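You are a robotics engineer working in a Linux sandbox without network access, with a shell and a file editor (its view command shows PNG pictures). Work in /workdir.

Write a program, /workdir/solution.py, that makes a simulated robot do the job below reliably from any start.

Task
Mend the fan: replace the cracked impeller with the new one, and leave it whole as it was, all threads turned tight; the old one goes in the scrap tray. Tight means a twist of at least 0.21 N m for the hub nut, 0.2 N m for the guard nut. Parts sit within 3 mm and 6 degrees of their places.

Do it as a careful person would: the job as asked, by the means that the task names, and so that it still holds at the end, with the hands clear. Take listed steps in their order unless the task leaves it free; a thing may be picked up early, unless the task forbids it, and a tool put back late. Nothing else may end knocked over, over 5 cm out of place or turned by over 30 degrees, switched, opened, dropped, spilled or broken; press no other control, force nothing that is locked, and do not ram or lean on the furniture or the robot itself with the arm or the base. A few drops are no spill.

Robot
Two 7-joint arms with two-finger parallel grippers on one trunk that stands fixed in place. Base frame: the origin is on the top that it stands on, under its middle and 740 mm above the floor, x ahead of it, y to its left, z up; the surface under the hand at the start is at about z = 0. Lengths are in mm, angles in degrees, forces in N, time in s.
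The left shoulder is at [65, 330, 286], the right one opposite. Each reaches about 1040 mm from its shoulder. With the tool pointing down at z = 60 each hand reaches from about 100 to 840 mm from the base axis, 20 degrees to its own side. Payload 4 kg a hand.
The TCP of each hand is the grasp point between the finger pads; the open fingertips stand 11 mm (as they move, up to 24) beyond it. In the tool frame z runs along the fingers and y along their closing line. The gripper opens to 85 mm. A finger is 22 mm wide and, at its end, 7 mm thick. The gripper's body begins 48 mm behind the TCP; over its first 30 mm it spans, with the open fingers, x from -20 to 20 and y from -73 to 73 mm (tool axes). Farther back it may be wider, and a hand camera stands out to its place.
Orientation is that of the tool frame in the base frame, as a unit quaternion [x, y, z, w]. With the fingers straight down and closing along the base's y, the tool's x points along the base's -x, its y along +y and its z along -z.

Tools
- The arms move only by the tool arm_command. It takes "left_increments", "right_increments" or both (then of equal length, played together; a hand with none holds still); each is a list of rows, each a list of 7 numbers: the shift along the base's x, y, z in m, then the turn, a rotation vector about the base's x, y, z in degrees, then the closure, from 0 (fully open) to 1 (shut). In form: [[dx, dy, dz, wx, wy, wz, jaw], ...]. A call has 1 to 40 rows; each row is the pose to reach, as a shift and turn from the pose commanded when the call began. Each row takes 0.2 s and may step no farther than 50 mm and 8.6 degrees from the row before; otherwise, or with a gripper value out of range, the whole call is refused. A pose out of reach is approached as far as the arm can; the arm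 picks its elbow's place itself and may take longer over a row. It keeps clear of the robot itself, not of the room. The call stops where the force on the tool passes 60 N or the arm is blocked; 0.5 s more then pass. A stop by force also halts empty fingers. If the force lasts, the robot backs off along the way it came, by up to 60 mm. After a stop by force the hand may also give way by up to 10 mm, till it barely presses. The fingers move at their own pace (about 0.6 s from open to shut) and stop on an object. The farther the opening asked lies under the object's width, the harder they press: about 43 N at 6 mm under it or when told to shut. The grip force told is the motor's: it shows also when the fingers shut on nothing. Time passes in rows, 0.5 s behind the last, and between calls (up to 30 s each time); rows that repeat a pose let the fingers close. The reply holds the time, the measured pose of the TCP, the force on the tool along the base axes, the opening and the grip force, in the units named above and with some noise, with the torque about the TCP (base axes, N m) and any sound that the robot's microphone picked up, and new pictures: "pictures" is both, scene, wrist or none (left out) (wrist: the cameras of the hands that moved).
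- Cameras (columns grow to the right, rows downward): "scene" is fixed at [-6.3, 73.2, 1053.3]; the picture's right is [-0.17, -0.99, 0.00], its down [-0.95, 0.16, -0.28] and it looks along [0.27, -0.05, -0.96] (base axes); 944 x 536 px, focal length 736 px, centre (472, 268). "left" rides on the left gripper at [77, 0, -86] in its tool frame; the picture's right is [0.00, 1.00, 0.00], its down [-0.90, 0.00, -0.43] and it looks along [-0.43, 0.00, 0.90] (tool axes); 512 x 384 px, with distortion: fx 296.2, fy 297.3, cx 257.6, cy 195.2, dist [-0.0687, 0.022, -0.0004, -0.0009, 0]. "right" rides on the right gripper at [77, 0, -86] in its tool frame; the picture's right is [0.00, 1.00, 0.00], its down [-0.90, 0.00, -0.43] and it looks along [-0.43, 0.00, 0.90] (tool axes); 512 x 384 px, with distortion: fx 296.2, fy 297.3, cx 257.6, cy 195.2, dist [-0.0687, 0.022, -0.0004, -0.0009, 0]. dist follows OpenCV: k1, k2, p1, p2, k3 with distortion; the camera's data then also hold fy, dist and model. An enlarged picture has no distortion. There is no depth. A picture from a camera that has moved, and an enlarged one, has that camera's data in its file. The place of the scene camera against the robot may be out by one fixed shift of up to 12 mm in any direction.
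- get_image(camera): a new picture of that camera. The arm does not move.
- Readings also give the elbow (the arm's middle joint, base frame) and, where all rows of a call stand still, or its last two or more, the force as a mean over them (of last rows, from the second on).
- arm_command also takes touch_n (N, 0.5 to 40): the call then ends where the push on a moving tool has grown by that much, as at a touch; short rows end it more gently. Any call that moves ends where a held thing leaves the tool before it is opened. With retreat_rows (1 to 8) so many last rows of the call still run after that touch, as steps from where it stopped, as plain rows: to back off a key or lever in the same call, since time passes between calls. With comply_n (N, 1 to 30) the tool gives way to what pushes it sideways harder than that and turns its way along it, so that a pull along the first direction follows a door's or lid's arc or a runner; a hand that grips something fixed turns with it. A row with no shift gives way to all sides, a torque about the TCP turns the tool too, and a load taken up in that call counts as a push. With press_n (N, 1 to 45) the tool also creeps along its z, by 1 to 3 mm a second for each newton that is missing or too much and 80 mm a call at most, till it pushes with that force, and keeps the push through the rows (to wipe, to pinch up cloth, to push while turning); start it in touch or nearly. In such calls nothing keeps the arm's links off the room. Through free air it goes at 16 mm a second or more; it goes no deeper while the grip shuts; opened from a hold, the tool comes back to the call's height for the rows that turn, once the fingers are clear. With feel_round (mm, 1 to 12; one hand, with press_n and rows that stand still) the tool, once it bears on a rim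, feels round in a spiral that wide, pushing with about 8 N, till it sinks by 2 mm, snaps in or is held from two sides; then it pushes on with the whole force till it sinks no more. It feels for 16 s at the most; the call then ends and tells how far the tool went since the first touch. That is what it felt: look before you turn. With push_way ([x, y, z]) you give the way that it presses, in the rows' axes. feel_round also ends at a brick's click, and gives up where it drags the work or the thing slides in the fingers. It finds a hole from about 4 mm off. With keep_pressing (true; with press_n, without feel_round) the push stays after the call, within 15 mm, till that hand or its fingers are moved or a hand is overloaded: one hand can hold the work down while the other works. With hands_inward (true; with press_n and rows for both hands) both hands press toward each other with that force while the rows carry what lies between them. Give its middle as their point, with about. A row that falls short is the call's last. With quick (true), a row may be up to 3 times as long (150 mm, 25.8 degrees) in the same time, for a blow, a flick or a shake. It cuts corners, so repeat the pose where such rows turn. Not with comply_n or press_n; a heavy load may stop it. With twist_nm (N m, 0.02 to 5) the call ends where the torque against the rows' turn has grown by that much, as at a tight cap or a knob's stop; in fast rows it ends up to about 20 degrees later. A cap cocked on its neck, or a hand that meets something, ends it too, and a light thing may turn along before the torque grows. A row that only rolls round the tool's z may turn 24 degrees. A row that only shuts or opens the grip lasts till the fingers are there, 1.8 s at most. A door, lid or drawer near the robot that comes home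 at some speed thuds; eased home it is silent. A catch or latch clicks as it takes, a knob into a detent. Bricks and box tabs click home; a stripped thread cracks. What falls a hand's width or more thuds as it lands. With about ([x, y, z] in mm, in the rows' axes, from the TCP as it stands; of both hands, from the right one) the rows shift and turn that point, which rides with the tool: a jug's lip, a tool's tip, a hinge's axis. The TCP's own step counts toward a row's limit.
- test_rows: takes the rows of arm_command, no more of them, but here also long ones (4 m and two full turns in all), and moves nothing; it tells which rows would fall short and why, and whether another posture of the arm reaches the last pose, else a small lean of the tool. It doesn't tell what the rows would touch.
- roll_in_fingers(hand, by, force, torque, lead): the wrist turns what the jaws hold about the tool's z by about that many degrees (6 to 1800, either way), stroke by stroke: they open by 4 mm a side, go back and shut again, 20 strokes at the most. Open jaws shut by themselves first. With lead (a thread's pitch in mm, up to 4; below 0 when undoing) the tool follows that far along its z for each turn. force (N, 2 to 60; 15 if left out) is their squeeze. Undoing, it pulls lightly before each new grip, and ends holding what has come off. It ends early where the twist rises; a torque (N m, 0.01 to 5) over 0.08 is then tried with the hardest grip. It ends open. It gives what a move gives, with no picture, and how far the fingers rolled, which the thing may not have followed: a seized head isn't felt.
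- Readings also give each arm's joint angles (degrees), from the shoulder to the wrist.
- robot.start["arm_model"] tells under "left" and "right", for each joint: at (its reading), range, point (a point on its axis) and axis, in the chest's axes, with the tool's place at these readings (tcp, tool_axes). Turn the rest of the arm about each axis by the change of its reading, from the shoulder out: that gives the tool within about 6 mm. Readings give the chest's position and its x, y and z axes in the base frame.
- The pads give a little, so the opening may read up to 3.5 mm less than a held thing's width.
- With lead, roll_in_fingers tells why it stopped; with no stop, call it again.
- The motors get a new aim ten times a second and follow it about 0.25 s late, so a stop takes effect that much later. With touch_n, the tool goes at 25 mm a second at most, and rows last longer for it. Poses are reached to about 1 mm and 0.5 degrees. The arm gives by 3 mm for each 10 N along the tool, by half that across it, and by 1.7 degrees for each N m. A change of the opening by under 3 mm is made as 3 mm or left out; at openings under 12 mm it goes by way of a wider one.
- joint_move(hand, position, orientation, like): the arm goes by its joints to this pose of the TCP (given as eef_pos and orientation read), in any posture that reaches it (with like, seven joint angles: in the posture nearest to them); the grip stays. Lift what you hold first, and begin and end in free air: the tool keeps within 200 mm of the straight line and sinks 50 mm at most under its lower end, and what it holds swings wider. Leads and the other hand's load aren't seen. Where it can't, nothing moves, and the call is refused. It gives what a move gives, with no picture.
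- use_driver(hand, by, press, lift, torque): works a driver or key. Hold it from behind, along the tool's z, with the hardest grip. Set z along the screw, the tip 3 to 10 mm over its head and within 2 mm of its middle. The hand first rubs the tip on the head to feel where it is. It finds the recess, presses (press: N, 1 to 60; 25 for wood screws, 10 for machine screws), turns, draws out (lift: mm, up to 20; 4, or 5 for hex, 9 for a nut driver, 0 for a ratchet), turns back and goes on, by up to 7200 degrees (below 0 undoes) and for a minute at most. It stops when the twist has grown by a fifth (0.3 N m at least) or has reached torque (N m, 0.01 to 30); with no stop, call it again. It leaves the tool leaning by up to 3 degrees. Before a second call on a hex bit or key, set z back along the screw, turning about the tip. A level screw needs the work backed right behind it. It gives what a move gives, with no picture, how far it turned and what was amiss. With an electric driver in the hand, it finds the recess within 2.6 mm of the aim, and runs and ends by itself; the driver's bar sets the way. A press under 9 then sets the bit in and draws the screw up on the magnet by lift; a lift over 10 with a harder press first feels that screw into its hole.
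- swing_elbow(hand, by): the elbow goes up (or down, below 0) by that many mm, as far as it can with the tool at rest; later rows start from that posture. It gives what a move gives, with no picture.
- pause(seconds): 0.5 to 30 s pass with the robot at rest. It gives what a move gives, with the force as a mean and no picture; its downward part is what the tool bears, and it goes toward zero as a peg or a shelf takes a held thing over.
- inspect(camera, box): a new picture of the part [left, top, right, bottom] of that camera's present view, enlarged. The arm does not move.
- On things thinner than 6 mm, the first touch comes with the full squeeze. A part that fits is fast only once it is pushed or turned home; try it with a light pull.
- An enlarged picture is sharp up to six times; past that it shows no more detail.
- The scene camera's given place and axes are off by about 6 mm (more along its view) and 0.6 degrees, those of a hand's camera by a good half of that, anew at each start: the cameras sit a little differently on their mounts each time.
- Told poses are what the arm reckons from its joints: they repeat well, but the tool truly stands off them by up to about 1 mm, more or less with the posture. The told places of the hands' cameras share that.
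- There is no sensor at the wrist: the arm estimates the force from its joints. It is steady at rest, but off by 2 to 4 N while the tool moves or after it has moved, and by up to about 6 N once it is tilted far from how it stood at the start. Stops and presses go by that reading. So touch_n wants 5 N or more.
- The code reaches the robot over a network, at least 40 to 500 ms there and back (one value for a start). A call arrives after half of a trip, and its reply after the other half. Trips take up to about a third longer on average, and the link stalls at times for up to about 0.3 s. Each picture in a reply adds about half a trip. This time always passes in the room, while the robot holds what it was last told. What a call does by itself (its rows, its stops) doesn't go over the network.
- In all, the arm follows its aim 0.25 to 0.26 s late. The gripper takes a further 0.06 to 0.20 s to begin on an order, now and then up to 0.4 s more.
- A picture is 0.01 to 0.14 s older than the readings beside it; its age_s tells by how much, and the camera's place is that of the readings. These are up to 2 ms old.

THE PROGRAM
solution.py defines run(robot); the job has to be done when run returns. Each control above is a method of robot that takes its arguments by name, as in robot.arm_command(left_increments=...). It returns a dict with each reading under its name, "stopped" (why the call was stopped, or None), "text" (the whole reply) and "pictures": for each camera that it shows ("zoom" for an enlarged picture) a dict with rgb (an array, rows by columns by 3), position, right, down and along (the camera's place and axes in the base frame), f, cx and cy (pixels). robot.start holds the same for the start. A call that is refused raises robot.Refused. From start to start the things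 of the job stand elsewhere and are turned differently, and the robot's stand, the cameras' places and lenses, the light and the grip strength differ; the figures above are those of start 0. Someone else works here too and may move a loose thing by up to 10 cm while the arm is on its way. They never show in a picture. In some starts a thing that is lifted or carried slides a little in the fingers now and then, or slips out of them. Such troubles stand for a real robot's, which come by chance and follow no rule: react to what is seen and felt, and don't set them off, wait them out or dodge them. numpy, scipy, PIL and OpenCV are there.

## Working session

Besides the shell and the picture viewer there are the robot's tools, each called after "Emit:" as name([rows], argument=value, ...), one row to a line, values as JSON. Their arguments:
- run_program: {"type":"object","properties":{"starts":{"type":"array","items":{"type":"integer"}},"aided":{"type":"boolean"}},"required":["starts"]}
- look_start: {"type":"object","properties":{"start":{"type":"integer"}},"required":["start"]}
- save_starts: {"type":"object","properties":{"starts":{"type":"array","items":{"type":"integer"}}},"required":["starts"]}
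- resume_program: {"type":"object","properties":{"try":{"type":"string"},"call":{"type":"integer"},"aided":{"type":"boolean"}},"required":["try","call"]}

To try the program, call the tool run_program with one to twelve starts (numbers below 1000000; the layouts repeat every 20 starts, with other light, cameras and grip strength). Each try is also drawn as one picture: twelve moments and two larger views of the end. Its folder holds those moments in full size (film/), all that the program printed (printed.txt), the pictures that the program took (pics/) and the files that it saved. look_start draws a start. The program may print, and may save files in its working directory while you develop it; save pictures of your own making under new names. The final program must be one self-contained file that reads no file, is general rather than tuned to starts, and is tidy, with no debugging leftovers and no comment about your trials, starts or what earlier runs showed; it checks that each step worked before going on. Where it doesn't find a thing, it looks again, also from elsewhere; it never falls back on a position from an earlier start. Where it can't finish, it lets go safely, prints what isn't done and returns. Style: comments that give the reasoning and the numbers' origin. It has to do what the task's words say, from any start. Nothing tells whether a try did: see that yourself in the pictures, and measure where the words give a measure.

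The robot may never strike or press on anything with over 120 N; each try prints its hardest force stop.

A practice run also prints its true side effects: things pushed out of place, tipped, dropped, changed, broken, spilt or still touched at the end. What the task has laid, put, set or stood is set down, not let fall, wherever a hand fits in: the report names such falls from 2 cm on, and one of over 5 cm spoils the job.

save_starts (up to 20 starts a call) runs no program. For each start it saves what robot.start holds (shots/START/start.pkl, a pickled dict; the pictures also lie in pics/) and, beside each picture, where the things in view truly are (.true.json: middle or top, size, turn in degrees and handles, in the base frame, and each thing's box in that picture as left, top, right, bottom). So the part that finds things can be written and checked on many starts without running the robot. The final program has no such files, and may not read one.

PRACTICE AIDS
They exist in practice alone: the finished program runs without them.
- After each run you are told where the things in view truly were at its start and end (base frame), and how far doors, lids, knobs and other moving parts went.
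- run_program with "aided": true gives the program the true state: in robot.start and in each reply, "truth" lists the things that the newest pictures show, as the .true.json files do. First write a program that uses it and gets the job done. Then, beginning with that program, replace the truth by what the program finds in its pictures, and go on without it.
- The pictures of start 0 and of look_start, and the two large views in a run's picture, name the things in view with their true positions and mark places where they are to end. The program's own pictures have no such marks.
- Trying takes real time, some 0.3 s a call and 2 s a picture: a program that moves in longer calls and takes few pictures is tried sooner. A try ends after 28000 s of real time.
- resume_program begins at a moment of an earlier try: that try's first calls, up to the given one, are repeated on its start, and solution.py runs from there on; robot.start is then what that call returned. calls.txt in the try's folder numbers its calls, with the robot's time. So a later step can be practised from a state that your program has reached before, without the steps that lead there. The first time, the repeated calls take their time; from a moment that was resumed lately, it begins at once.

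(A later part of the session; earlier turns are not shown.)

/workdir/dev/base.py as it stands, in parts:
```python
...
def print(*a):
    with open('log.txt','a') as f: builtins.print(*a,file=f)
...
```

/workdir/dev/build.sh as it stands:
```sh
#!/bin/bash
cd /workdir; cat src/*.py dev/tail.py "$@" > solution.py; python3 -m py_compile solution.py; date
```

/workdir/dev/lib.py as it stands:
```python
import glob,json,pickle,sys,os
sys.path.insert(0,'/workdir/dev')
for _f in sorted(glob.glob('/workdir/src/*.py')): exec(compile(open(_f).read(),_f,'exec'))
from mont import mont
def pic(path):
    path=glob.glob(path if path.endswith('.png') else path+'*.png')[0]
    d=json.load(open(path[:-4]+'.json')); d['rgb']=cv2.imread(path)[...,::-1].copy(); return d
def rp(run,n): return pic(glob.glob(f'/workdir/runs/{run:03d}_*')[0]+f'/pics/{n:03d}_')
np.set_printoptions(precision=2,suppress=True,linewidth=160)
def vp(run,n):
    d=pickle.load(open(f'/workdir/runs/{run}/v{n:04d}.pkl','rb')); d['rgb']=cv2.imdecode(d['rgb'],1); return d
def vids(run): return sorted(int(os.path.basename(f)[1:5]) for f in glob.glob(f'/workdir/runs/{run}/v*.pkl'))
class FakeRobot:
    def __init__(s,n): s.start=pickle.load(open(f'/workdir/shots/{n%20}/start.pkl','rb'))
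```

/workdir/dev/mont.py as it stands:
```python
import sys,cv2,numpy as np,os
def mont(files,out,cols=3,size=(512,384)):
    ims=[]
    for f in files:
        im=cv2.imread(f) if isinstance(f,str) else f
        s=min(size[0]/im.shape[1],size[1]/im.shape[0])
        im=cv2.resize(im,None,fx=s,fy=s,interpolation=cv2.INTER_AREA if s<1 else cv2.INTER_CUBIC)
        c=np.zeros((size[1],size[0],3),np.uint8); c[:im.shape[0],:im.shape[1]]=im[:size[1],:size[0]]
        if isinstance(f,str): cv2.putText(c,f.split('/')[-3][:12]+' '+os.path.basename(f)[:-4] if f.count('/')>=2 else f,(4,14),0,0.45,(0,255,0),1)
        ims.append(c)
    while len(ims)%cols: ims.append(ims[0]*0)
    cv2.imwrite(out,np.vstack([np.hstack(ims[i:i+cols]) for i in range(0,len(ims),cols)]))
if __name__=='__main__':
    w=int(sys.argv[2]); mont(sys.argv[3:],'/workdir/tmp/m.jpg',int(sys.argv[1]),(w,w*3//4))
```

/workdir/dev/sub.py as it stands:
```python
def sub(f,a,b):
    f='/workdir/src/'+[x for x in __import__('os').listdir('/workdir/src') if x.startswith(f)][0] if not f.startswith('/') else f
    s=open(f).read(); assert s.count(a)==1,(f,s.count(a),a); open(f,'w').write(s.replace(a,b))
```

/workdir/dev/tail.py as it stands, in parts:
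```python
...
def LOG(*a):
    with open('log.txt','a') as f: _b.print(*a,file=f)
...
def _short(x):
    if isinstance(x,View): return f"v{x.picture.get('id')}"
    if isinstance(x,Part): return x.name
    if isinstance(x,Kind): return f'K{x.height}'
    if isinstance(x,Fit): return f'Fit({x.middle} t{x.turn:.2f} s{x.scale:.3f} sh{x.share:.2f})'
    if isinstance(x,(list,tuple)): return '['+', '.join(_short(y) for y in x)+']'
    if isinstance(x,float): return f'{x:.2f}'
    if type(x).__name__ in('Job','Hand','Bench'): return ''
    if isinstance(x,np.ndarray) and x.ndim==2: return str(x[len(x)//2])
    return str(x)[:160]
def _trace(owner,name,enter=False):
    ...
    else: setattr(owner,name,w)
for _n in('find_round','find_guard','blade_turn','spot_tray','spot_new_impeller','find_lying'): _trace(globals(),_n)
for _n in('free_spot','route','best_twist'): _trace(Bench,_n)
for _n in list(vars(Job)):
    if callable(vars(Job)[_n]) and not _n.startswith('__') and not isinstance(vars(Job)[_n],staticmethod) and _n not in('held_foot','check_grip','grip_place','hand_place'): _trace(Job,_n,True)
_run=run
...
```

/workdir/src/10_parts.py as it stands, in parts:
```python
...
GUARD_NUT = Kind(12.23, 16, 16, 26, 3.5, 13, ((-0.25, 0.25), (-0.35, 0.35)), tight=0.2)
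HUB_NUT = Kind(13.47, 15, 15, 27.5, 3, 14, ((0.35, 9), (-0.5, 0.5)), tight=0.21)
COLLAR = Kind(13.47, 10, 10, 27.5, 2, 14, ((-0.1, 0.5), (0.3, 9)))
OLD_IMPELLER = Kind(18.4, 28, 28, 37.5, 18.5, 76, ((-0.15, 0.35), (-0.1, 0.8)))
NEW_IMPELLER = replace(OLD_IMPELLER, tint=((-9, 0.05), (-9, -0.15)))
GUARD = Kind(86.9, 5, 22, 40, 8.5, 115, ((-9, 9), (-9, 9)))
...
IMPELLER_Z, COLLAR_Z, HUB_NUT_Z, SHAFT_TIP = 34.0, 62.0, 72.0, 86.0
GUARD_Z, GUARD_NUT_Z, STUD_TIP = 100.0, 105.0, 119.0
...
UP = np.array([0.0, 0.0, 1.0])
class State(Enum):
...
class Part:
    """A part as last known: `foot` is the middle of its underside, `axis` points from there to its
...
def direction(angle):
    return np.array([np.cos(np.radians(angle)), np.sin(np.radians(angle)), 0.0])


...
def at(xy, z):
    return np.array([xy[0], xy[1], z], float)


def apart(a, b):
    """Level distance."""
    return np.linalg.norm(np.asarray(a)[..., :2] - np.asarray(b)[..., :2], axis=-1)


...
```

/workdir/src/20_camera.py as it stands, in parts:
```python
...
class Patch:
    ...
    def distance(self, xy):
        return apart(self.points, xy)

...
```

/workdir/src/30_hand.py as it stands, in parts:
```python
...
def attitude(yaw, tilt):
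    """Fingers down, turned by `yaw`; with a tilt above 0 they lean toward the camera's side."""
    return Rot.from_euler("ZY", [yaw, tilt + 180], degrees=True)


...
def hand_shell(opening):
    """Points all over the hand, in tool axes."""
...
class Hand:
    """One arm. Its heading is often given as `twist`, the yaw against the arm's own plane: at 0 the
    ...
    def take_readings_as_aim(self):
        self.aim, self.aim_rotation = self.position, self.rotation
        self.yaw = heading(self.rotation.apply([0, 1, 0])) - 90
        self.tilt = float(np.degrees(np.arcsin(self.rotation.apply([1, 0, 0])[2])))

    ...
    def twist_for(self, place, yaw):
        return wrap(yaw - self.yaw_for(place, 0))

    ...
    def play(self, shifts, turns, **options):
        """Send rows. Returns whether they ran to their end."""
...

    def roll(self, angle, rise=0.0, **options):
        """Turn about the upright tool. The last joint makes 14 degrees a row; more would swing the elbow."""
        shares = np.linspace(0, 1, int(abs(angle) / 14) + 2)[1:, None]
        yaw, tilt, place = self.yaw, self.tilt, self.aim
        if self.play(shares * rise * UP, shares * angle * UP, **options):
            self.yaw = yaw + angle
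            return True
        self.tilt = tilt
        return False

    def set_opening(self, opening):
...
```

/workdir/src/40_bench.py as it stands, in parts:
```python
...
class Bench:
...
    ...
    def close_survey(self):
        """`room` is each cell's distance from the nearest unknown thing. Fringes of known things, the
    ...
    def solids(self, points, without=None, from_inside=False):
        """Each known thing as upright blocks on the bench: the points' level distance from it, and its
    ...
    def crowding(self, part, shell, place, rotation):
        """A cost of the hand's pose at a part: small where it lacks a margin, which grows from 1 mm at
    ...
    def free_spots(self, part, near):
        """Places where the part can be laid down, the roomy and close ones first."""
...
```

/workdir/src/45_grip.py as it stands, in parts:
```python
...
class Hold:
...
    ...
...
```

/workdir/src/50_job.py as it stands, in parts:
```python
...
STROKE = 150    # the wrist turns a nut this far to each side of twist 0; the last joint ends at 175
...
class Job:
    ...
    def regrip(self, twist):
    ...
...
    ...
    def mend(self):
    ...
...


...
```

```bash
        # The open fingers need 45 mm beside low things, the gripper's body 80 mm beside tall ones.
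        spare = np.min([self.patch.read(self.room, points, 0) - max(span + 15, HAND_RADIUS),
                        *[distance - max(span + 10, 45 if top < 50 else 80) for distance, top in self.solids(points, part)]], 0)
        spare = np.minimum(spare, np.minimum(reach - WRIST_RANGE[0] - 10, WRIST_RANGE[1] - 50 - reach))
        cost = apart(points, near) + 6 * np.maximum(25 - spare, 0)
        return [points[index] for index in np.argsort(cost) if spare[index] > 0]

'''+s[b:s.index('    def highest_along')]
s=s.replace('''    """A height map round the fan: where parts can be laid down, and where the hand can pass."""

    def __init__(self, fan, fan_turn, hand):
        self.fan, self.fan_turn, self.hand = at(fan, 0), fan_turn, hand
''','''    """What stands round the fan: where parts can be laid down, and where the hand can pass."""

    def __init__(self, studs, hand):
        self.studs, self.hand = studs, hand
        self.fan, self.fan_turn = at(np.mean(studs, 0), 0), heading(studs[1] - studs[0])
        plug = PLUG[0] * direction(self.fan_turn) + PLUG[1] * direction(self.fan_turn + 90)
        self.plug = self.fan + np.sign(plug[0]) * plug
''').replace('''        self.parts = []
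''','''        self.parts = []
        self.taken = []         # (spot, radius) where a part came down on something unseen
''')
open('src/40_bench.py','w').write(s)
E
cat > src/45_grip.py <<'E'

# ---------------------------------------------------------------- choosing a grip

PLAY = 14       # the fingers go round a part this much wider than it

# place, yaw, tilt: the hand's pose; width: what it will hold; end_tilt: its tilt to set the part down.
Grip = namedtuple("Grip", "place yaw tilt width end_tilt")


def grip_place(part, rotation, shift=0.0):
    """The TCP's place with the part `shift` mm off the pads' middle, and how far the fingertips then
    pass the middle of what they hold. That is as far as the lower corner of the 22 mm wide tips allows."""
    kind = part.kind
    across, _, along = rotation.as_matrix().T
    if kind.small:
        middle, normal = part.middle, UP
        room = kind.height / 2 * abs(part.axis[2]) + kind.radius * np.hypot(*part.axis[:2]) - kind.tips
    else:
        room, normal = (kind.height - kind.tips) / 2, part.axis
        middle = part.foot + (kind.height - room) * normal
    depth = min((room - 11 * abs(across @ normal) - shift * across @ normal) / max(-along @ normal, 0.3), 6)
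    return middle - shift * across + (depth - tip_reach(kind.width)) * along, depth


def grips_for(part, hand):
    """All ways to take a part, each with a cost. The closing line is always level. Tilting the hand
    about it stands up a part that leans or lies on its side, or lays one that is upside down on its
    side, so the largest cost is for the quarter turns that are still to be made afterwards."""
    kind = part.kind
    tilts = [0.0] if kind.tight and part.on_pin else np.arange(TILT_RANGE[0], TILT_RANGE[1] + 1, 2.5)
    for twist, tilt in product(range(-170, 171, 10), tilts):
        yaw = hand.yaw_for(part.foot, twist)
        lean = np.degrees(np.arctan2(part.axis @ direction(yaw), part.axis[2]))
        skew = np.degrees(np.arcsin(min(abs(part.axis @ direction(yaw + 90)), 1)))      # the jaws pull this straight
        if kind.small and skew > 60:
            width, skew, ends = kind.height, 90 - skew, [(90, 0.0)]
        else:
            width, ends = kind.width, [(rest, tilt + wrap(rest - lean)) for rest in ((0, -90, 90, 180) if kind.small else (0,))]
        ends = [(abs(rest), end) for rest, end in ends if TILT_RANGE[0] - 2 < end < TILT_RANGE[1] + 5]
        if skew > 30 or not ends:
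            continue
        rest, end_tilt = ends[0]
        cost = (300 * rest / 90 + 3 * skew + 40 * (tilt != 0) + 0.02 * (tilt ** 2 + end_tilt ** 2)
                + 0.05 * abs(twist) + max(abs(twist) - 120, 0)
                + 80 * sum(abs(wrap(yaw - missed)) < 15 for missed in part.missed))
        if kind is GUARD:       # with the closing line along the lugs, the camera sees them both
            cost += 0.3 * abs(wrap(yaw + 90 - part.turn, 180))
        rotation = attitude(yaw, tilt)
        for shift in (0,) if len(tilts) == 1 else (0, -6, 6):
            place, depth = grip_place(part, rotation, shift)
            yield cost + abs(shift) - 4 * depth - 20 * min(depth, 0), Grip(place, yaw, tilt, width, end_tilt)


def choose_grip(part, hand, bench, goal=None):
    """The grip of least cost that is in reach, clear of other things and, if possible, reaches the goal."""
    best, least = None, np.inf
    shells = {width: hand_shell(width + PLAY) for width in (part.kind.width, part.kind.height)}
    for cost, grip in sorted(grips_for(part, hand), key=lambda option: option[0]):
        if cost >= least:
            break
        if hand.reaches(grip.place, hand.twist_for(grip.place, grip.yaw), grip.tilt):
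            cost += bench.crowding(part, shells[grip.width], grip.place, attitude(grip.yaw, grip.tilt))
            cost += 0 if goal is None or hand.reaches(goal, 0, grip.end_tilt) else 150
            if cost < least:
                best, least = grip, cost
    if best is None:
        raise Stuck(f"the {part.name} is out of reach")
    return best


class Hold:
    """How a part sits in the fingers."""

    def __init__(self, part, hand, grip):
        self.part, self.hand, self.grip = part, hand, grip
        # The jaws have pulled the part into their middle and square to the pads.
        to_tool = attitude(hand.yaw, hand.tilt).inv()
        self.axis = unit(to_tool.apply(part.axis) * ([1, 0, 1] if grip.width == part.kind.width else [0, 1, 0]))
        self.foot = to_tool.apply(part.middle - hand.position) * [1, 0, 1] - part.kind.height / 2 * self.axis
        self.turn = part.turn - hand.yaw

    def carry(self):
        """Bring the part's pose up to date with the hand's, and return its foot."""
        part, hand = self.part, self.hand
        part.foot = hand.position + hand.rotation.apply(self.foot)
        part.axis, part.turn = attitude(hand.yaw, hand.tilt).apply(self.axis), hand.yaw + self.turn
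        return part.foot

    def note(self):
        """The part's place is known better than the hold: take it over."""
        part, hand = self.part, self.hand
        self.foot, self.turn = hand.rotation.inv().apply(part.foot - hand.position), part.turn - hand.yaw

    def hand_pose(self, spot, yaw):
        """The TCP's place at which the part rests on a spot, and the part's axis there."""
        kind, rotation = self.part.kind, attitude(yaw, self.grip.end_tilt)
        axis = rotation.apply(self.axis)
        middle = spot + (kind.height if abs(axis[2]) > 0.5 else kind.width) / 2 * UP
        return middle - rotation.apply(self.foot) - kind.height / 2 * axis, axis

    def best_yaw(self, bench, spot, yaws=None):
        """The hand's yaw for bringing the part down on a spot, or None if none has room and reach.
        For a part that comes to lie on its side, the next quarter turn has to be possible too."""
        hand, shell = self.hand, hand_shell(self.grip.width + PLAY)
        best, least = None, 45
        for yaw in hand.yaw_for(spot, np.arange(-120, 121, 20)) if yaws is None else yaws:
            place, axis = self.hand_pose(spot, yaw)
            cost = 0
            for turn, tilt in [(yaw, self.grip.end_tilt)] + [(heading(-axis), TILT_RANGE[0])] * int(abs(axis[2]) < 0.5):
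                twist = hand.twist_for(place, turn)
                able = abs(twist) < 130 and hand.reaches(place, twist, tilt)
                cost += 0.05 * abs(twist) + bench.crowding(self.part, shell, place, attitude(turn, tilt)) if able else np.inf
            if cost < least:
                best, least = yaw, cost
        return best

E
python3 - <<'E'
s=open('/workdir/src/50_job.py').read()
a=s.index('TWISTS = '); b=s.index('class Job:')
s=s[:a]+'''STEP_LIMIT = 70     # the plain job takes 12 steps, and a mishap adds up to 6


'''+s[b:]
s=s.replace('self.hand = self.bench = self.held = None','self.hand = self.bench = self.hold = self.old = self.new = None\n        self.parts = []')
s=s.replace("length = np.linalg.norm(hand.wrist(place, hand.yaw_for(place, twist), CAMERA_TILT))","length = hand.posture(place, twist, CAMERA_TILT)[0]")
s=s.replace('''        self.studs = self.measure_studs(guard)
        bench = self.bench = Bench(np.mean(self.studs, 0), heading(self.studs[1] - self.studs[0]), self.hand)
''','''        bench = self.bench = Bench(self.measure_studs(guard), self.hand)
''').replace('''        self.new = Part("new impeller", NEW_IMPELLER, foot)
''','')
a=s.index('        self.nuts = [Part(')
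s=s[:a]+'''
        # From the top of the stack down.
        self.parts = bench.parts = [
            *[Part("guard nut", GUARD_NUT, stud, STUD_TIP) for stud in bench.studs],
            Part("guard", GUARD, at(bench.fan, GUARD_Z), STUD_TIP, bench.fan_turn),
            Part("hub nut", HUB_NUT, at(bench.fan, HUB_NUT_Z), SHAFT_TIP),
            Part("collar", COLLAR, at(bench.fan, COLLAR_Z), SHAFT_TIP),
            Part("cracked impeller", OLD_IMPELLER, at(bench.fan, IMPELLER_Z), SHAFT_TIP),
            Part("new impeller", NEW_IMPELLER, at(bench.fan, IMPELLER_Z), SHAFT_TIP)]
        self.old, self.new = self.parts[-2:]
        self.new.foot, self.new.state = foot, State.LAID
        bench.close_survey()

    # ---- keeping track of things

    def close_view(self, part, within):
        hand, kind = self.hand, part.kind
        return hand.look() if kind is GUARD else hand.look_closely(part.face, kind.width / 2 + within + 4)

    def sight(self, part, within, view=None):
        """Look for an upright part close to where it should be, and note its place. Returns whether it is there."""
        view, kind = view or self.close_view(part, within), part.kind
        for fit in find(view, kind, part.face, within)[:1]:
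            face = fit.middle
            # Its size tells its distance, but only to 1 %. The camera looks aslant, so a part that
            # truly is at another height also appears shifted.
            if abs(fit.scale - 1) > 0.012 and apart(face, part.face) > 1:
                face = view.origin + (face - view.origin) / fit.scale
            part.foot = face - kind.face * UP
            if kind is GUARD:
                part.turn += wrap(fit.turn - part.turn, 180)
            return True
        return False

    def likely_places(self, part, near):
        """The three places that look most like the part from above, within 400 mm of where it last was."""
        hand, kind = self.hand, part.kind
        top = self.look_down(near)
        views = [top] if kind is GUARD else hand.look_in_tiles()
        # It may lie on the bench, on the impeller or on top of the fan.
        guesses = [(score - apart(place, part.foot) / 2500, place) for view, z in product(views, (12, 62, 108))
                   for score, place in guess_places(view, kind, z) if score > 0.5 and apart(place, part.foot) < 400]
        # The other guard nut is like this one, and the plug is like one that lies on its side.
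        passed = [other.middle for other in self.parts if other.kind is kind and other is not part]
        passed += [self.bench.plug] if kind is GUARD_NUT else []
        places = []
        for _, place in sorted(guesses, key=lambda guess: -guess[0]):
            if all(apart(top.at_height(place, other[2]), other) > 15 for other in passed + places):
                places.append(place)
        return top, places[:3]

    def locate(self, part, top, place):
        """Look at a likely place from above and from four sides: (score, foot, axis)."""
        hand, kind = self.hand, part.kind
        outward = heading(place - hand.shoulder)
        views = []
        for shift in [np.zeros(3)] + [140 * direction(outward + angle) for angle in (0, 90, 180, 270)]:
            self.look_down(place + shift, picture=False)
            views.append(hand.look_closely(place, kind.radius + 45))
        return fit_pose(top, views, kind, place)

    def search(self, part):
        """Find a part that isn't where it was, however it lies."""
        bench, kind = self.bench, part.kind
        covered = kind in (HUB_NUT, COLLAR) and State.FITTED in (self.old.state, self.new.state)
        # A part in full view scores 0.9, the guard with its thin wires 0.75, and clutter two thirds of that.
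        full = 0.75 if kind is GUARD else 0.9
        shifts = [(0, 0), bench.fan[:2] - part.foot[:2]] + [(-200, 0), (0, -200), (200, 0), (0, 200)] * (not covered)
        best = (0, None, None)
        for shift in shifts:
            top, places = self.likely_places(part, at(part.foot[:2] + shift, 0))
            for place in places:
                best = max(best, self.locate(part, top, place), key=lambda fit: fit[0])
                if best[0] > 0.92 * full:
                    break
            if best[0] > 0.85 * full:
                break
        score, foot, axis = best
        if score < (0.85 if covered else 0.72) * full:
            if not covered:
                raise Stuck(f"the {part.name} isn't to be found")
            part.state = State.BURIED
            return
        middle = foot + kind.height / 2 * axis
        axis = -axis if axis[2] < 0 else axis
        # A small part's outline hardly changes with the first 14 degrees of lean.
        part.axis = UP if axis[2] > np.cos(np.radians(14 if kind.small else 5)) else axis
        part.foot, part.state = middle - kind.height / 2 * part.axis, State.FOUND
        if part.upright and part.foot[2] < 3.5 and bench.gap(part.foot, part) > kind.span + 3:
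            part.foot[2], part.state = 0, State.LAID
        elif covered and apart(middle, bench.fan) < SHROUD_RADII[0] and middle[2] < IMPELLER_Z + 8:
            part.state = State.BURIED

    def find_tray(self):
        bench = self.bench
        for shift in ((0, 0), (-120, 0), (0, 150), (120, 0)):
            score, middle, turn = spot_tray(self.look_down(at(bench.tray[:2] + shift, 0)), bench.tray, 200)
            if score > 0.5:
                bench.tray, bench.tray_turn = middle, turn
                return
        raise Stuck("the scrap tray isn't to be found")

    # ---- moving about

    def travel(self, place, yaw, tilt):
        """Up, across and down to a pose, 20 mm over all that is known and round all that isn't."""
        hand, bench, hold = self.hand, self.bench, self.hold
        twist = hand.twist_for(place, yaw)
        tilts = [hand.tilt, min(hand.tilt, 30), min(tilt, 30), tilt]      # tilted farther, the wrist would sweep wide
        part, span, hang = None, 0, tip_reach(0) + 4
        if hold:
            part, span = hold.part, hold.part.kind.span
            lean = min(np.abs(np.array(tilts) - hold.grip.end_tilt).max(), 90)
            hang = max(hang, np.linalg.norm(hold.foot) + span * np.sin(np.radians(lean)))
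        radius = max(span + 10, HAND_RADIUS)
        way = bench.route(hand.aim, place, radius + 10 + 1.5 * np.abs(tilts[1:3]).max())
        level = max(max(bench.highest_along(way, radius, part), TRAY_RIM) + 20 + hang, place[2])
        nearest = apart(way, hand.shoulder).min()
        if nearest < WRIST_RANGE[0]:        # close to its base the arm has room to fold only higher up
            level = max(level, hand.shoulder[2] - HAND_LENGTH + np.sqrt(WRIST_RANGE[0] ** 2 - nearest ** 2))

        if hand.aim[2] < level - 1:
            hand.move(at(hand.aim, level))
            if hand.position[2] < level - 15:
                raise Mishap
        if tilts[1] < tilts[0]:
            hand.glide([hand.aim], hand.twist, tilts[1])
        over = at(place, level)
        hand.glide([at(way[len(way) // 2], (hand.aim[2] + level) / 2), over], twist, tilts[2])
        if tilts[2] < tilts[3]:
            hand.glide([over], twist, tilt)
        # Rows let the elbow drift sideways, and may run the wrist into the end of a joint.
        if not hand.is_at(over, twist, tilt) or (not hold and abs(hand.read("joint angles")[2]) > 20 + abs(twist) / 4):
            hand.move(hand.aim + 30 * UP)
            hand.swing(over + 30 * UP, twist, tilt)
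            if not hand.is_at(over + 30 * UP, twist, tilt):
                raise Mishap
        if hand.aim[2] > place[2] and not hand.move(place):
            raise Mishap

    # ---- gripping and setting down

    def grip(self, part, goal=None):
        """Look, go down round the part, shut the fingers, and undo it if it is on its thread.
        Returns whether it is held; if not, its state tells what was found instead."""
        hand, kind = self.hand, part.kind
        grip, expected = choose_grip(part, hand, self.bench, goal), part.foot
        part.missed.append(grip.yaw)
        if part.state is State.FOUND:       # it may lie in a tight place, so feel the way from higher up
            self.travel(grip.place + 120 * UP, grip.yaw, grip.tilt)
            hand.set_opening(grip.width + PLAY)
            hand.lower(grip.place[2] + HOVER)
        else:
            self.travel(grip.place + HOVER * UP, grip.yaw, grip.tilt)
            hand.set_opening(grip.width + PLAY)

        view = self.close_view(part, 15)
        if kind.small and part.state is not State.FITTED and shows_underside(view, part):
            part.foot, part.axis, part.state, part.missed = part.face, -part.axis, State.FOUND, []
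            return False
        seen = part.upright and self.sight(part, 15, view)
        if not seen and part.state is State.LAID and len(part.missed) < 3:
            part.state = State.ASTRAY
            return False
        if seen and part in (self.old, self.new):
            part.turn = blade_turn(hand.look(), part.foot)

        place = grip.place + part.foot - expected
        hand.settle(at(place, hand.aim[2] if part.state is State.FOUND else place[2] + 25))
        # What is seen of a fallen part's height may be 3 mm out.
        if hand.lower(place[2]) < place[2] + 4:
            if part.on_pin:
                hand.settle(place)
            if hand.shut_on(grip.width):
                self.hold, part.missed = Hold(part, hand, grip), []
                if kind.tight and part.on_pin:
                    self.unscrew()
                return True
            hand.set_opening(grip.width + PLAY)
        if part.state is not State.FITTED:
            part.state = State.ASTRAY
        return False

    def check_hold(self):
        """A part may slide in the fingers, so see how it sits now. Returns whether it shows, upright."""
        self.hold.carry()
        seen = self.hold.part.upright and self.sight(self.hold.part, 10)
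        if seen:
            self.hold.note()
        return seen

    def let_go(self, state, spot=None):
        """Open the fingers from a part that rests on a spot, and rise."""
        hand, hold, part = self.hand, self.hold, self.hold.part
        hold.carry()
        if spot is not None and part.upright:
            part.foot[2] = spot[2]
        part.state, self.hold = state, None
        hand.set_opening(hold.grip.width + PLAY)
        hand.move(hand.aim + HOVER * UP)

    def let_be(self):
        """After a mishap: lower what is still held till it bears, and leave it to be looked for."""
        if self.hold:
            with suppress(Mishap):
                if self.hand.held_width:
                    self.hand.lower(0)
            self.let_go(State.ASTRAY)

    def bring_down(self, spot, yaw):
        """Lower the held part onto a spot till it bears. Returns how far over the spot that is."""
        place, _ = self.hold.hand_pose(spot, yaw)
        self.travel(place + (TRAY_RIM + 12) * UP, yaw, self.hold.grip.end_tilt)
        return self.hand.lower(place[2] - 10) - place[2]

    def lay_aside(self):
        bench, hold, part = self.bench, self.hold, self.hold.part
        # No loose thing is under 10 mm high. A fallen part is held less exactly, and tilted fingertips may touch first.
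        slack = 15 if part.state is State.FOUND else 7
        for _ in range(4):
            options = ((spot, hold.best_yaw(bench, spot)) for spot in bench.free_spots(part, hold.carry()))
            spot, yaw = next((option for option in options if option[1] is not None), (None, None))
            if spot is None:
                break
            early = self.bring_down(spot, yaw)
            if early < slack:
                return self.let_go(State.LAID if hold.hand_pose(spot, yaw)[1][2] > 0.5 else State.ASTRAY, spot)
            # Something lies there, or the part has slid in the fingers: then it bears as early elsewhere.
            bench.taken.append((spot, 15))
            slack = early + 3
        raise Stuck(f"there is no room on the bench for the {part.name}")

    def slip_on(self, yaw):
        """Slide the held part down its pin, or pins, till it bears. Returns whether it went on."""
        hand, hold, part = self.hand, self.hold, self.hold.part
        over, turn = at(part.seat, part.tip + 4), yaw + hold.turn
        self.travel(hold.hand_pose(over + 10 * UP, yaw)[0], yaw, hold.grip.end_tilt)
        if not self.check_hold():
            return False
        hand.roll(wrap(turn - hold.turn - hand.yaw))
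        # The countersink takes up an error of about 1 mm. Beyond that, try places round about.
        for radius, angle in [(0, 0), *product((1.3, 2.6), range(0, 360, 60))]:
            if radius and not angle:
                self.check_hold()
            above = hold.hand_pose(over + radius * direction(angle), hand.yaw)[0]
            hand.settle(above)
            hand.lower(hold.hand_pose(part.seat, hand.yaw)[0][2] - 6)
            if hold.carry()[2] < part.tip - 3:
                return True
            hand.move(above)
        return False

    # ---- threads

    def stroke(self, way, pull):
        """Turn the held nut to the end of the wrist's stroke, undoing for `way` 1, with the aim rising
        `pull` mm more than the thread. Returns how much of that the hand followed: under 0.6 mm while
        the nut runs on its thread, and over 1.5 mm if it is off or the pads slide on it."""
        hand, nut = self.hand, self.hold.part
        angle = way * STROKE - hand.twist
        lead, start = PITCH * angle / 360, hand.position[2]
        hand.roll(angle, lead + pull)
        nut.foot[2] = max(nut.foot[2] + lead, nut.seat[2])
        return hand.position[2] - start - lead

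    def regrip(self, twist):
        hand, nut = self.hand, self.hold.part
        place, _ = grip_place(nut, attitude(0, 0))
        if hand.held_width:
            hand.set_opening(nut.kind.width + 10)
        hand.roll(twist - hand.twist, place[2] - hand.aim[2])
        hand.settle(place)
        self.hold.note()
        if not hand.shut_on(nut.kind.width):
            raise Mishap

    def comes_off(self):
        """A light pull: 2.5 mm of aim make 8 N."""
        start = self.hand.position[2]
        self.hand.move(at(self.hand.aim, max(start, self.hand.aim[2]) + 2.5))
        return self.hand.position[2] - start > 1.1

    def unscrew(self):
        for _ in range(14):     # the threads are 8 strokes long
            if self.stroke(1, 2.5) > 1.2 and self.comes_off():
                return
            self.regrip(-STROKE)
        raise Stuck(f"the {self.hold.part.name} doesn't come off")

    def is_tight(self):
        """Turn the nut on in short strokes and read the twist, against the reading with open fingers.
        One such difference scatters by 0.14 N m, so go on till their mean is clear of the limit."""
        hand, nut, twists = self.hand, self.hold.part, []
        for count in range(1, 13):
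            self.regrip(15)
            hand.roll(-30)
            loaded = hand.read("ft_torque")[2]
            hand.set_opening(nut.kind.width + 10)
            twists.append(loaded - hand.read("ft_torque")[2])
            if count >= 3 and np.mean(twists) - 0.2 / np.sqrt(count) > nut.kind.tight:
                break
        return np.mean(twists) > nut.kind.tight

    def screw_on(self):
        """Start the held nut on its thread and run it down till the pads slide on it, which at the full
        grip takes nearly twice the twist that the task asks. Returns whether it took the thread."""
        hand, nut = self.hand, self.hold.part
        for _ in range(4):
            self.stroke(-1, -1.5)
            nut.foot, start = at(nut.seat, self.hold.carry()[2]), hand.position[2]
            if not self.comes_off():
                break
            hand.roll(STROKE - hand.twist)
            hand.lower(start - 3)
        else:
            return False
        for _ in range(14):
            self.regrip(STROKE)
            if self.stroke(-1, 2.5) > 1.0 and self.is_tight():
                return True
        print(f"The {nut.name}'s twist stays under {nut.kind.tight} N m by the readings.")
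        return True

    # ---- the steps

    def take_off(self, part):
        if self.grip(part):
            self.lay_aside()

    def scrap(self):
        bench, old = self.bench, self.old
        self.find_tray()
        fitted = old.state is State.FITTED
        if not self.grip(old, bench.tray + 45 * UP):
            return
        if fitted:
            self.blades = old.turn
        yaw = self.hold.best_yaw(bench, bench.tray)
        # If the tray was moved meanwhile, the blades come down on its rim.
        if yaw is None or self.bring_down(bench.tray, yaw) > 10:
            return self.lay_aside()
        self.let_go(State.SCRAPPED, bench.tray)
        seen = self.sight(old, 15)
        self.find_tray()
        # The tray is 20 mm wider than the blades to each side, and its place is known to 8 mm.
        if not seen or outside_box(old.foot, bench.tray, bench.tray_turn, 28, 28) > 0:
            old.state = State.ASTRAY

    def put_on(self, part):
        if not self.grip(part):
            return
        hold, kind, yaws = self.hold, part.kind, None
        if kind is GUARD:
            yaws = self.bench.fan_turn - hold.turn + np.array([0, 180])
        elif part is self.new:      # the blades stand as the old ones did
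            yaws = self.blades - hold.turn + np.arange(0, 360, BLADE_PITCH)
        yaw = None if kind.tight and hold.grip.end_tilt else hold.best_yaw(self.bench, part.seat, yaws)
        # A part that could only be taken awkwardly is taken again from a better place.
        if yaw is None or not self.slip_on(yaw) or (kind.tight and not self.screw_on()):
            return self.lay_aside()
        self.let_go(State.FITTED, part.seat)
        part.foot = part.seat.copy()
        if not self.sight(part, 8) or np.linalg.norm(part.foot - part.seat) > 3:
            part.state = State.ASTRAY

    def step(self):
        """Do what is due next. Returns whether anything was."""
        astray, found, buried, fitted, laid = ([part for part in self.parts if part.state is state] for state in (
            State.ASTRAY, State.FOUND, State.BURIED, State.FITTED, State.LAID))
        # The stack comes down to get at the old impeller, or at what has fallen under the new one.
        in_the_way = [part for part in fitted if part is not self.old] if buried or self.old in fitted else []
        if astray:
            self.search(astray[0])
        elif found or in_the_way:
            self.take_off((found + in_the_way)[0])
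        elif self.old.state is not State.SCRAPPED:
            self.scrap()
        elif buried:
            self.search(buried[0])
        elif laid:
            self.put_on(laid[-1])
        else:
            return False
        return True

    def mend(self):
        self.survey()
        for _ in range(STEP_LIMIT):
            try:
                if not self.step():
                    return
            except Mishap:
                self.let_be()
        raise Stuck("too much went wrong")

    def stand_clear(self):
        if self.hand:
            self.let_be()
            self.hand.move(at(self.hand.aim, max(self.hand.aim[2], 300)))


def run(robot):
    job = Job(robot)
    try:
        job.mend()
    except (Stuck, robot.Refused) as reason:
        print(f"The fan isn't mended: {reason}.")
        for part in job.parts:
            print(f"The {part.name} is {part.state.value}.")
    job.stand_clear()
'''
s=s.replace('def look_down(self, xy, toward=None):','def look_down(self, xy, toward=None, picture=True):').replace('''CAMERA_TILT)
        return hand.look()''','''CAMERA_TILT)
        return hand.look() if picture else None''').replace("        self.parts = []\n","        self.parts = []\n        self.blades = 0.0       # the heading of the old impeller's blades in the fan\n",1)
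open('/workdir/src/50_job.py','w').write(s)
import sys; sys.path.insert(0,'/workdir/dev')
from sub import sub
sub('00','from dataclasses','from contextlib import suppress\nfrom dataclasses')
sub('25','''def fit_pose(views, kind, guess):
    """The pose, near the first view's line of sight through `guess`, that fits the best three views
    (the part may be hidden in the others): (score, foot, axis)."""''','''def fit_pose(top, views, kind, guess):
    """The pose, near the line of sight from `top` through `guess`, that fits the best three views
    (the part may be hidden in the others): (score, foot, axis)."""''')
sub('25','views[0].at_height','top.at_height')
sub('25','''    rays, _ = circle(1)
''','''    if unit(view.origin - part.face) @ part.axis < 0.5:
        return False
    rays, _ = circle(1)
''')
sub('30','''        if self.read("width") < self.held_width - 3:
''','''        if self.read("width") < self.held_width - 3:
            self.held_width = 0.0
''')
sub('30','''        """Returns the width reached."""
        self.opening, self.held_width = float(opening), 0.0
        self.play([np.zeros(3)], [np.zeros(3)])
        return self.read("width")
''','''        self.opening, self.held_width = float(opening), 0.0
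        self.play([np.zeros(3)], [np.zeros(3)])

    def shut_on(self, width):
        """Returns whether the fingers hold something that wide. Knurls and the pads' give take off 3 mm at most."""
        self.set_opening(0)
        if -3 < self.read("width") - width < 2:
            self.held_width = self.read("width")
        return bool(self.held_width)
''')
E
grep -h "set_opening" runs/011_start{2,8,13}/log.txt | grep -o " w[0-9.]* g[1-9][0-9]" | awk '{printf "%.0f\n", substr($1,2)*2}' | sort -n | uniq -c | awk '{printf "%s:%s ", $2/2,$1}'; grep -h -o " g[45][0-9.]* " runs/012_start*/log.txt -m 30 -H | sort | awk -F: '{m[$1]=$2} END{for(k in m) print k, m[k]}' | sort | tr '\n' ' '
```

```text
25:28 25.5:32 26:48 26.5:6 27:33 27.5:19 28:2 36.5:1 37:1 37.5:5 38:1 40:6 runs/012_start1/log.txt  g44.4  runs/012_start10/log.txt  g40.4  runs/012_start18/log.txt  g51.4  runs/012_start2/log.txt  g40.5  runs/012_start3/log.txt  g50.3  runs/012_start5/log.txt  g46.5  runs/012_start6/log.txt  g40.2  runs/012_start7/log.txt  g47.5  
```

```bash
cd /workdir; python3 - <<'E'
import sys; sys.path.insert(0,'/workdir/dev')
from sub import sub
sub('30','''    def roll(self, angle, rise=0.0, **options):
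        """Turn about the upright tool. The last joint makes 14 degrees a row; more would swing the elbow."""
''','''    def roll(self, angle, rise=0.0, about=(0, 0, 0)):
        """Turn about the upright through a point in tool axes. The last joint makes 14 degrees a row;
        more would swing the elbow."""
''')
sub('30','''        yaw, tilt, place = self.yaw, self.tilt, self.aim
        if self.play(shares * rise * UP, shares * angle * UP, **options):
            self.yaw = yaw + angle
            return True
        self.tilt = tilt
        return False
''','''        tilt, turns, arm = self.tilt, shares * angle * UP, self.aim_rotation.apply(about)
        if self.play(shares * rise * UP + arm - Rot.from_rotvec(turns, degrees=True).apply(arm), turns):
            self.yaw += angle
        self.tilt = tilt
''')
sub('50','hand.roll(angle, lead + pull)','hand.roll(angle, lead + pull, self.hold.foot)')
sub('50','hand.roll(STROKE - hand.twist)\n','hand.roll(STROKE - hand.twist, about=self.hold.foot)\n')
sub('50','''        axis = -axis if axis[2] < 0 else axis
''','''        # Which end is the top shows only from close by; till then, take the likelier one.
        axis = -axis if axis @ (UP if abs(axis[2]) > 0.5 else part.axis) < 0 else axis
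''')
sub('50','''        job.mend()
    except (Stuck, robot.Refused) as reason:
        print(f"The fan isn't mended: {reason}.")
        for part in job.parts:
            print(f"The {part.name} is {part.state.value}.")
    job.stand_clear()
''','''        job.mend()
        job.stand_clear()
    except (Stuck, robot.Refused) as reason:
        job.stand_clear()
        print(f"The fan isn't mended: {reason}.")
        for part in job.parts:
            print(f"The {part.name} is {part.state.value}.")
''')
t='/workdir/dev/tail.py'
sub(t,"'find_lying'","'fit_pose','shows_underside','choose_grip'")
sub(t,"for _n in('free_spot','route','best_twist'): _trace(Bench,_n)","_trace(Bench,'route')")
sub(t,"('held_foot','check_grip','grip_place','hand_place')","('close_view','step','regrip')")
sub(t,"if isinstance(x,Part): return x.name","if isinstance(x,Part): return f'{x.name}<{x.state.name} {x.foot.round(1)}{\"\" if x.upright else x.axis}>'")
sub(t,"('Job','Hand','Bench')","('Job','Hand','Bench','Hold')")
E
cat > dev/x2.py <<'E'

def _ramp(job,tag):
    hand=job.hand; nut=job.hold.part
    def T():
        v=[job.robot.pause(seconds=0.5)['right_ft_torque'][2] for _ in range(4)]
        t=min([t for t in job.robot.get_image(camera='right')['truth'] if t['name']==nut.name],key=lambda t:apart(t['centre'],nut.foot))
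        return f"{t['yaw']:.0f}/{t['centre'][2]:.0f}/{np.mean(v):.2f}"
    job.regrip(0); out=[T()]
    for a in [5]*3+[15]*3+[-10]*3+[-5]*10: hand.roll(a,a/360*1.25); out.append(T())
    LOG('RAMP',tag,nut.name,' '.join(out))
_us,_so=Job.unscrew,Job.screw_on
def us(s):
    if s.hold.part.kind is HUB_NUT: _ramp(s,'before')
    return _us(s)
def so(s):
    r=_so(s)
    if r and s.hold.part is not s.parts[1]: _ramp(s,'after'); s.is_tight()
    return r
Job.unscrew,Job.screw_on=us,so
E
cat > dev/t7.py <<'E'
from lib import *
import time
r=FakeRobot(2); hand=Hand(r,'right'); studs=[np.array([325,-120,105.]),np.array([325,80,105.])]
b=Bench(studs,hand); b.tray=np.array([272,234,4.]); b.bare[:]=(b.patch.points[...,0]<490)&(b.patch.points[...,0]>-80)&(b.patch.distance((0,0))>70)&(b.patch.distance(hand.shoulder)>70)&(b.patch.points[...,1]>-650)
P=b.parts=[*[Part("guard nut", GUARD_NUT, stud, STUD_TIP) for stud in b.studs],Part("guard", GUARD, at(b.fan, GUARD_Z), STUD_TIP, b.fan_turn),Part("hub nut", HUB_NUT, at(b.fan, HUB_NUT_Z), SHAFT_TIP),Part("collar", COLLAR, at(b.fan, COLLAR_Z), SHAFT_TIP),Part("old", OLD_IMPELLER, at(b.fan, IMPELLER_Z), SHAFT_TIP),Part("new", NEW_IMPELLER, at(b.fan, IMPELLER_Z), SHAFT_TIP)]
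P[-1].foot=np.array([210,-241,0.]); b.close_survey()
def show(p,goal=None):
    t=time.time(); g=choose_grip(p,hand,b,goal); R=attitude(g.yaw,g.tilt); c=b.crowding(p,hand_shell(g.width+PLAY),g.place,R)
    pts=g.place+R.apply(hand_shell(g.width+PLAY)); cl=np.min([np.maximum(d,pts[:,2]-top) for d,top in b.solids(pts,p,apart(g.place,b.fan)<80)],0)
    hand.reply=dict(hand.reply,right_eef_pos=g.place,right_orientation=R.as_quat()); hand.take_readings_as_aim(); h=Hold(p,hand,g); t1=time.time()
    spot,yaw=next(((s,y) for s in b.free_spots(p,p.foot) for y in [h.best_yaw(b,s)] if y is not None),(None,None))
    print(p.name,(p.middle-b.fan).round(),p.axis.round(1),'twist %.0f tilt %.0f end %.0f w %.0f crowd %.0f clear %.1f'%(hand.twist_for(g.place,g.yaw),g.tilt,g.end_tilt,g.width,c,cl.min()),hand_shell(g.width+PLAY)[cl.argmin()].round(),'x %.0f'%R.inv().apply(p.middle-g.place)[0],'spot',spot[:2],'%.0f'%hand.twist_for(spot,yaw),'t %.1f %.1f'%(t1-t,time.time()-t1)); return spot
for p in P[:5]: p.foot=show(p); p.state=State.LAID
show(P[5],np.array([275,341,49.])); P[5].foot=b.tray; show(P[6])
def put(p,rel,ax): old=p.foot; p.axis=np.array(ax,float); p.foot=b.fan+rel-p.kind.height/2*p.axis; show(p); p.foot=old; p.axis=UP
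for rel,ax in [((-60,-25,7.5),UP),((-41,-46,7.5),-UP),((-44,50,14),direction(-86)),((-60,29,14),direction(-29)),((0,62,27.5),UP),((55,20,7.5),UP),((65,0,7.5),UP),((50,20,14),direction(110))]: put(P[3],rel,ax)
for rel,ax in [((151,-130,13),direction(126)),((-114,112,13),direction(97)),((-15,-146,13),direction(-95)),((-15,-146,13),direction(85)),((-45,-140,8),-UP),((-70,80,28),UP),((60,10,113),-UP)]: put(P[0],rel,ax)
put(P[2],(9,-129,81),0.88*direction(-72)+0.47*UP); put(P[5],(3,26,70),0.777*direction(160)+0.63*UP)
E
cd dev; python3 t7.py; ./build.sh dev/x2.py
```

```text
guard nut [   0. -100.  113.] [0. 0. 1.] twist 0 tilt 0 end 0 w 26 crowd 0 clear 3.5 [-11. -27.  22.] x 0 spot [ 365. -240.] 40 t 0.0 0.0
guard nut [  0. 100. 113.] [0. 0. 1.] twist 0 tilt 0 end 0 w 26 crowd 0 clear 3.5 [-11.  20.  22.] x 0 spot [105. 180.] 0 t 0.0 0.0
guard [  0.   0. 111.] [0. 0. 1.] twist -50 tilt 0 end 0 w 40 crowd 0 clear 24.7 [-11. -27.  20.] x 0 spot [ 325. -480.] 0 t 0.1 0.0
hub nut [ 0.  0. 80.] [0. 0. 1.] twist 0 tilt 0 end 0 w 28 crowd 0 clear 7.0 [  0. -21.  22.] x 0 spot [165.  80.] 0 t 0.0 0.0
collar [ 0.  0. 67.] [0. 0. 1.] twist 0 tilt 0 end 0 w 28 crowd 0 clear 3.6 [ -6. -21.  22.] x -0 spot [105. 280.] 0 t 0.1 0.0
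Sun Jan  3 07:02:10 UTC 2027Traceback (most recent call last):
  File "/workdir/dev/t7.py", line 14, in <module>
    show(P[5],np.array([275,341,49.])); P[5].foot=b.tray; show(P[6])
    ~~~~^^^^^^^^^^^^^^^^^^^^^^^^^^^^^^
  File "/workdir/dev/t7.py", line 12, in show
    print(p.name,(p.middle-b.fan).round(),p.axis.round(1),'twist %.0f tilt %.0f end %.0f w %.0f crowd %.0f clear %.1f'%(hand.twist_for(g.place,g.yaw),g.tilt,g.end_tilt,g.width,c,cl.min()),hand_shell(g.width+PLAY)[cl.argmin()].round(),'x %.0f'%R.inv().apply(p.middle-g.place)[0],'spot',spot[:2],'%.0f'%hand.twist_for(spot,yaw),'t %.1f %.1f'%(t1-t,time.time()-t1)); return spot
                                                                                                                                                                                                                                                                                             ~~~~^^^^
TypeError: 'NoneType' object is not subscriptable
```

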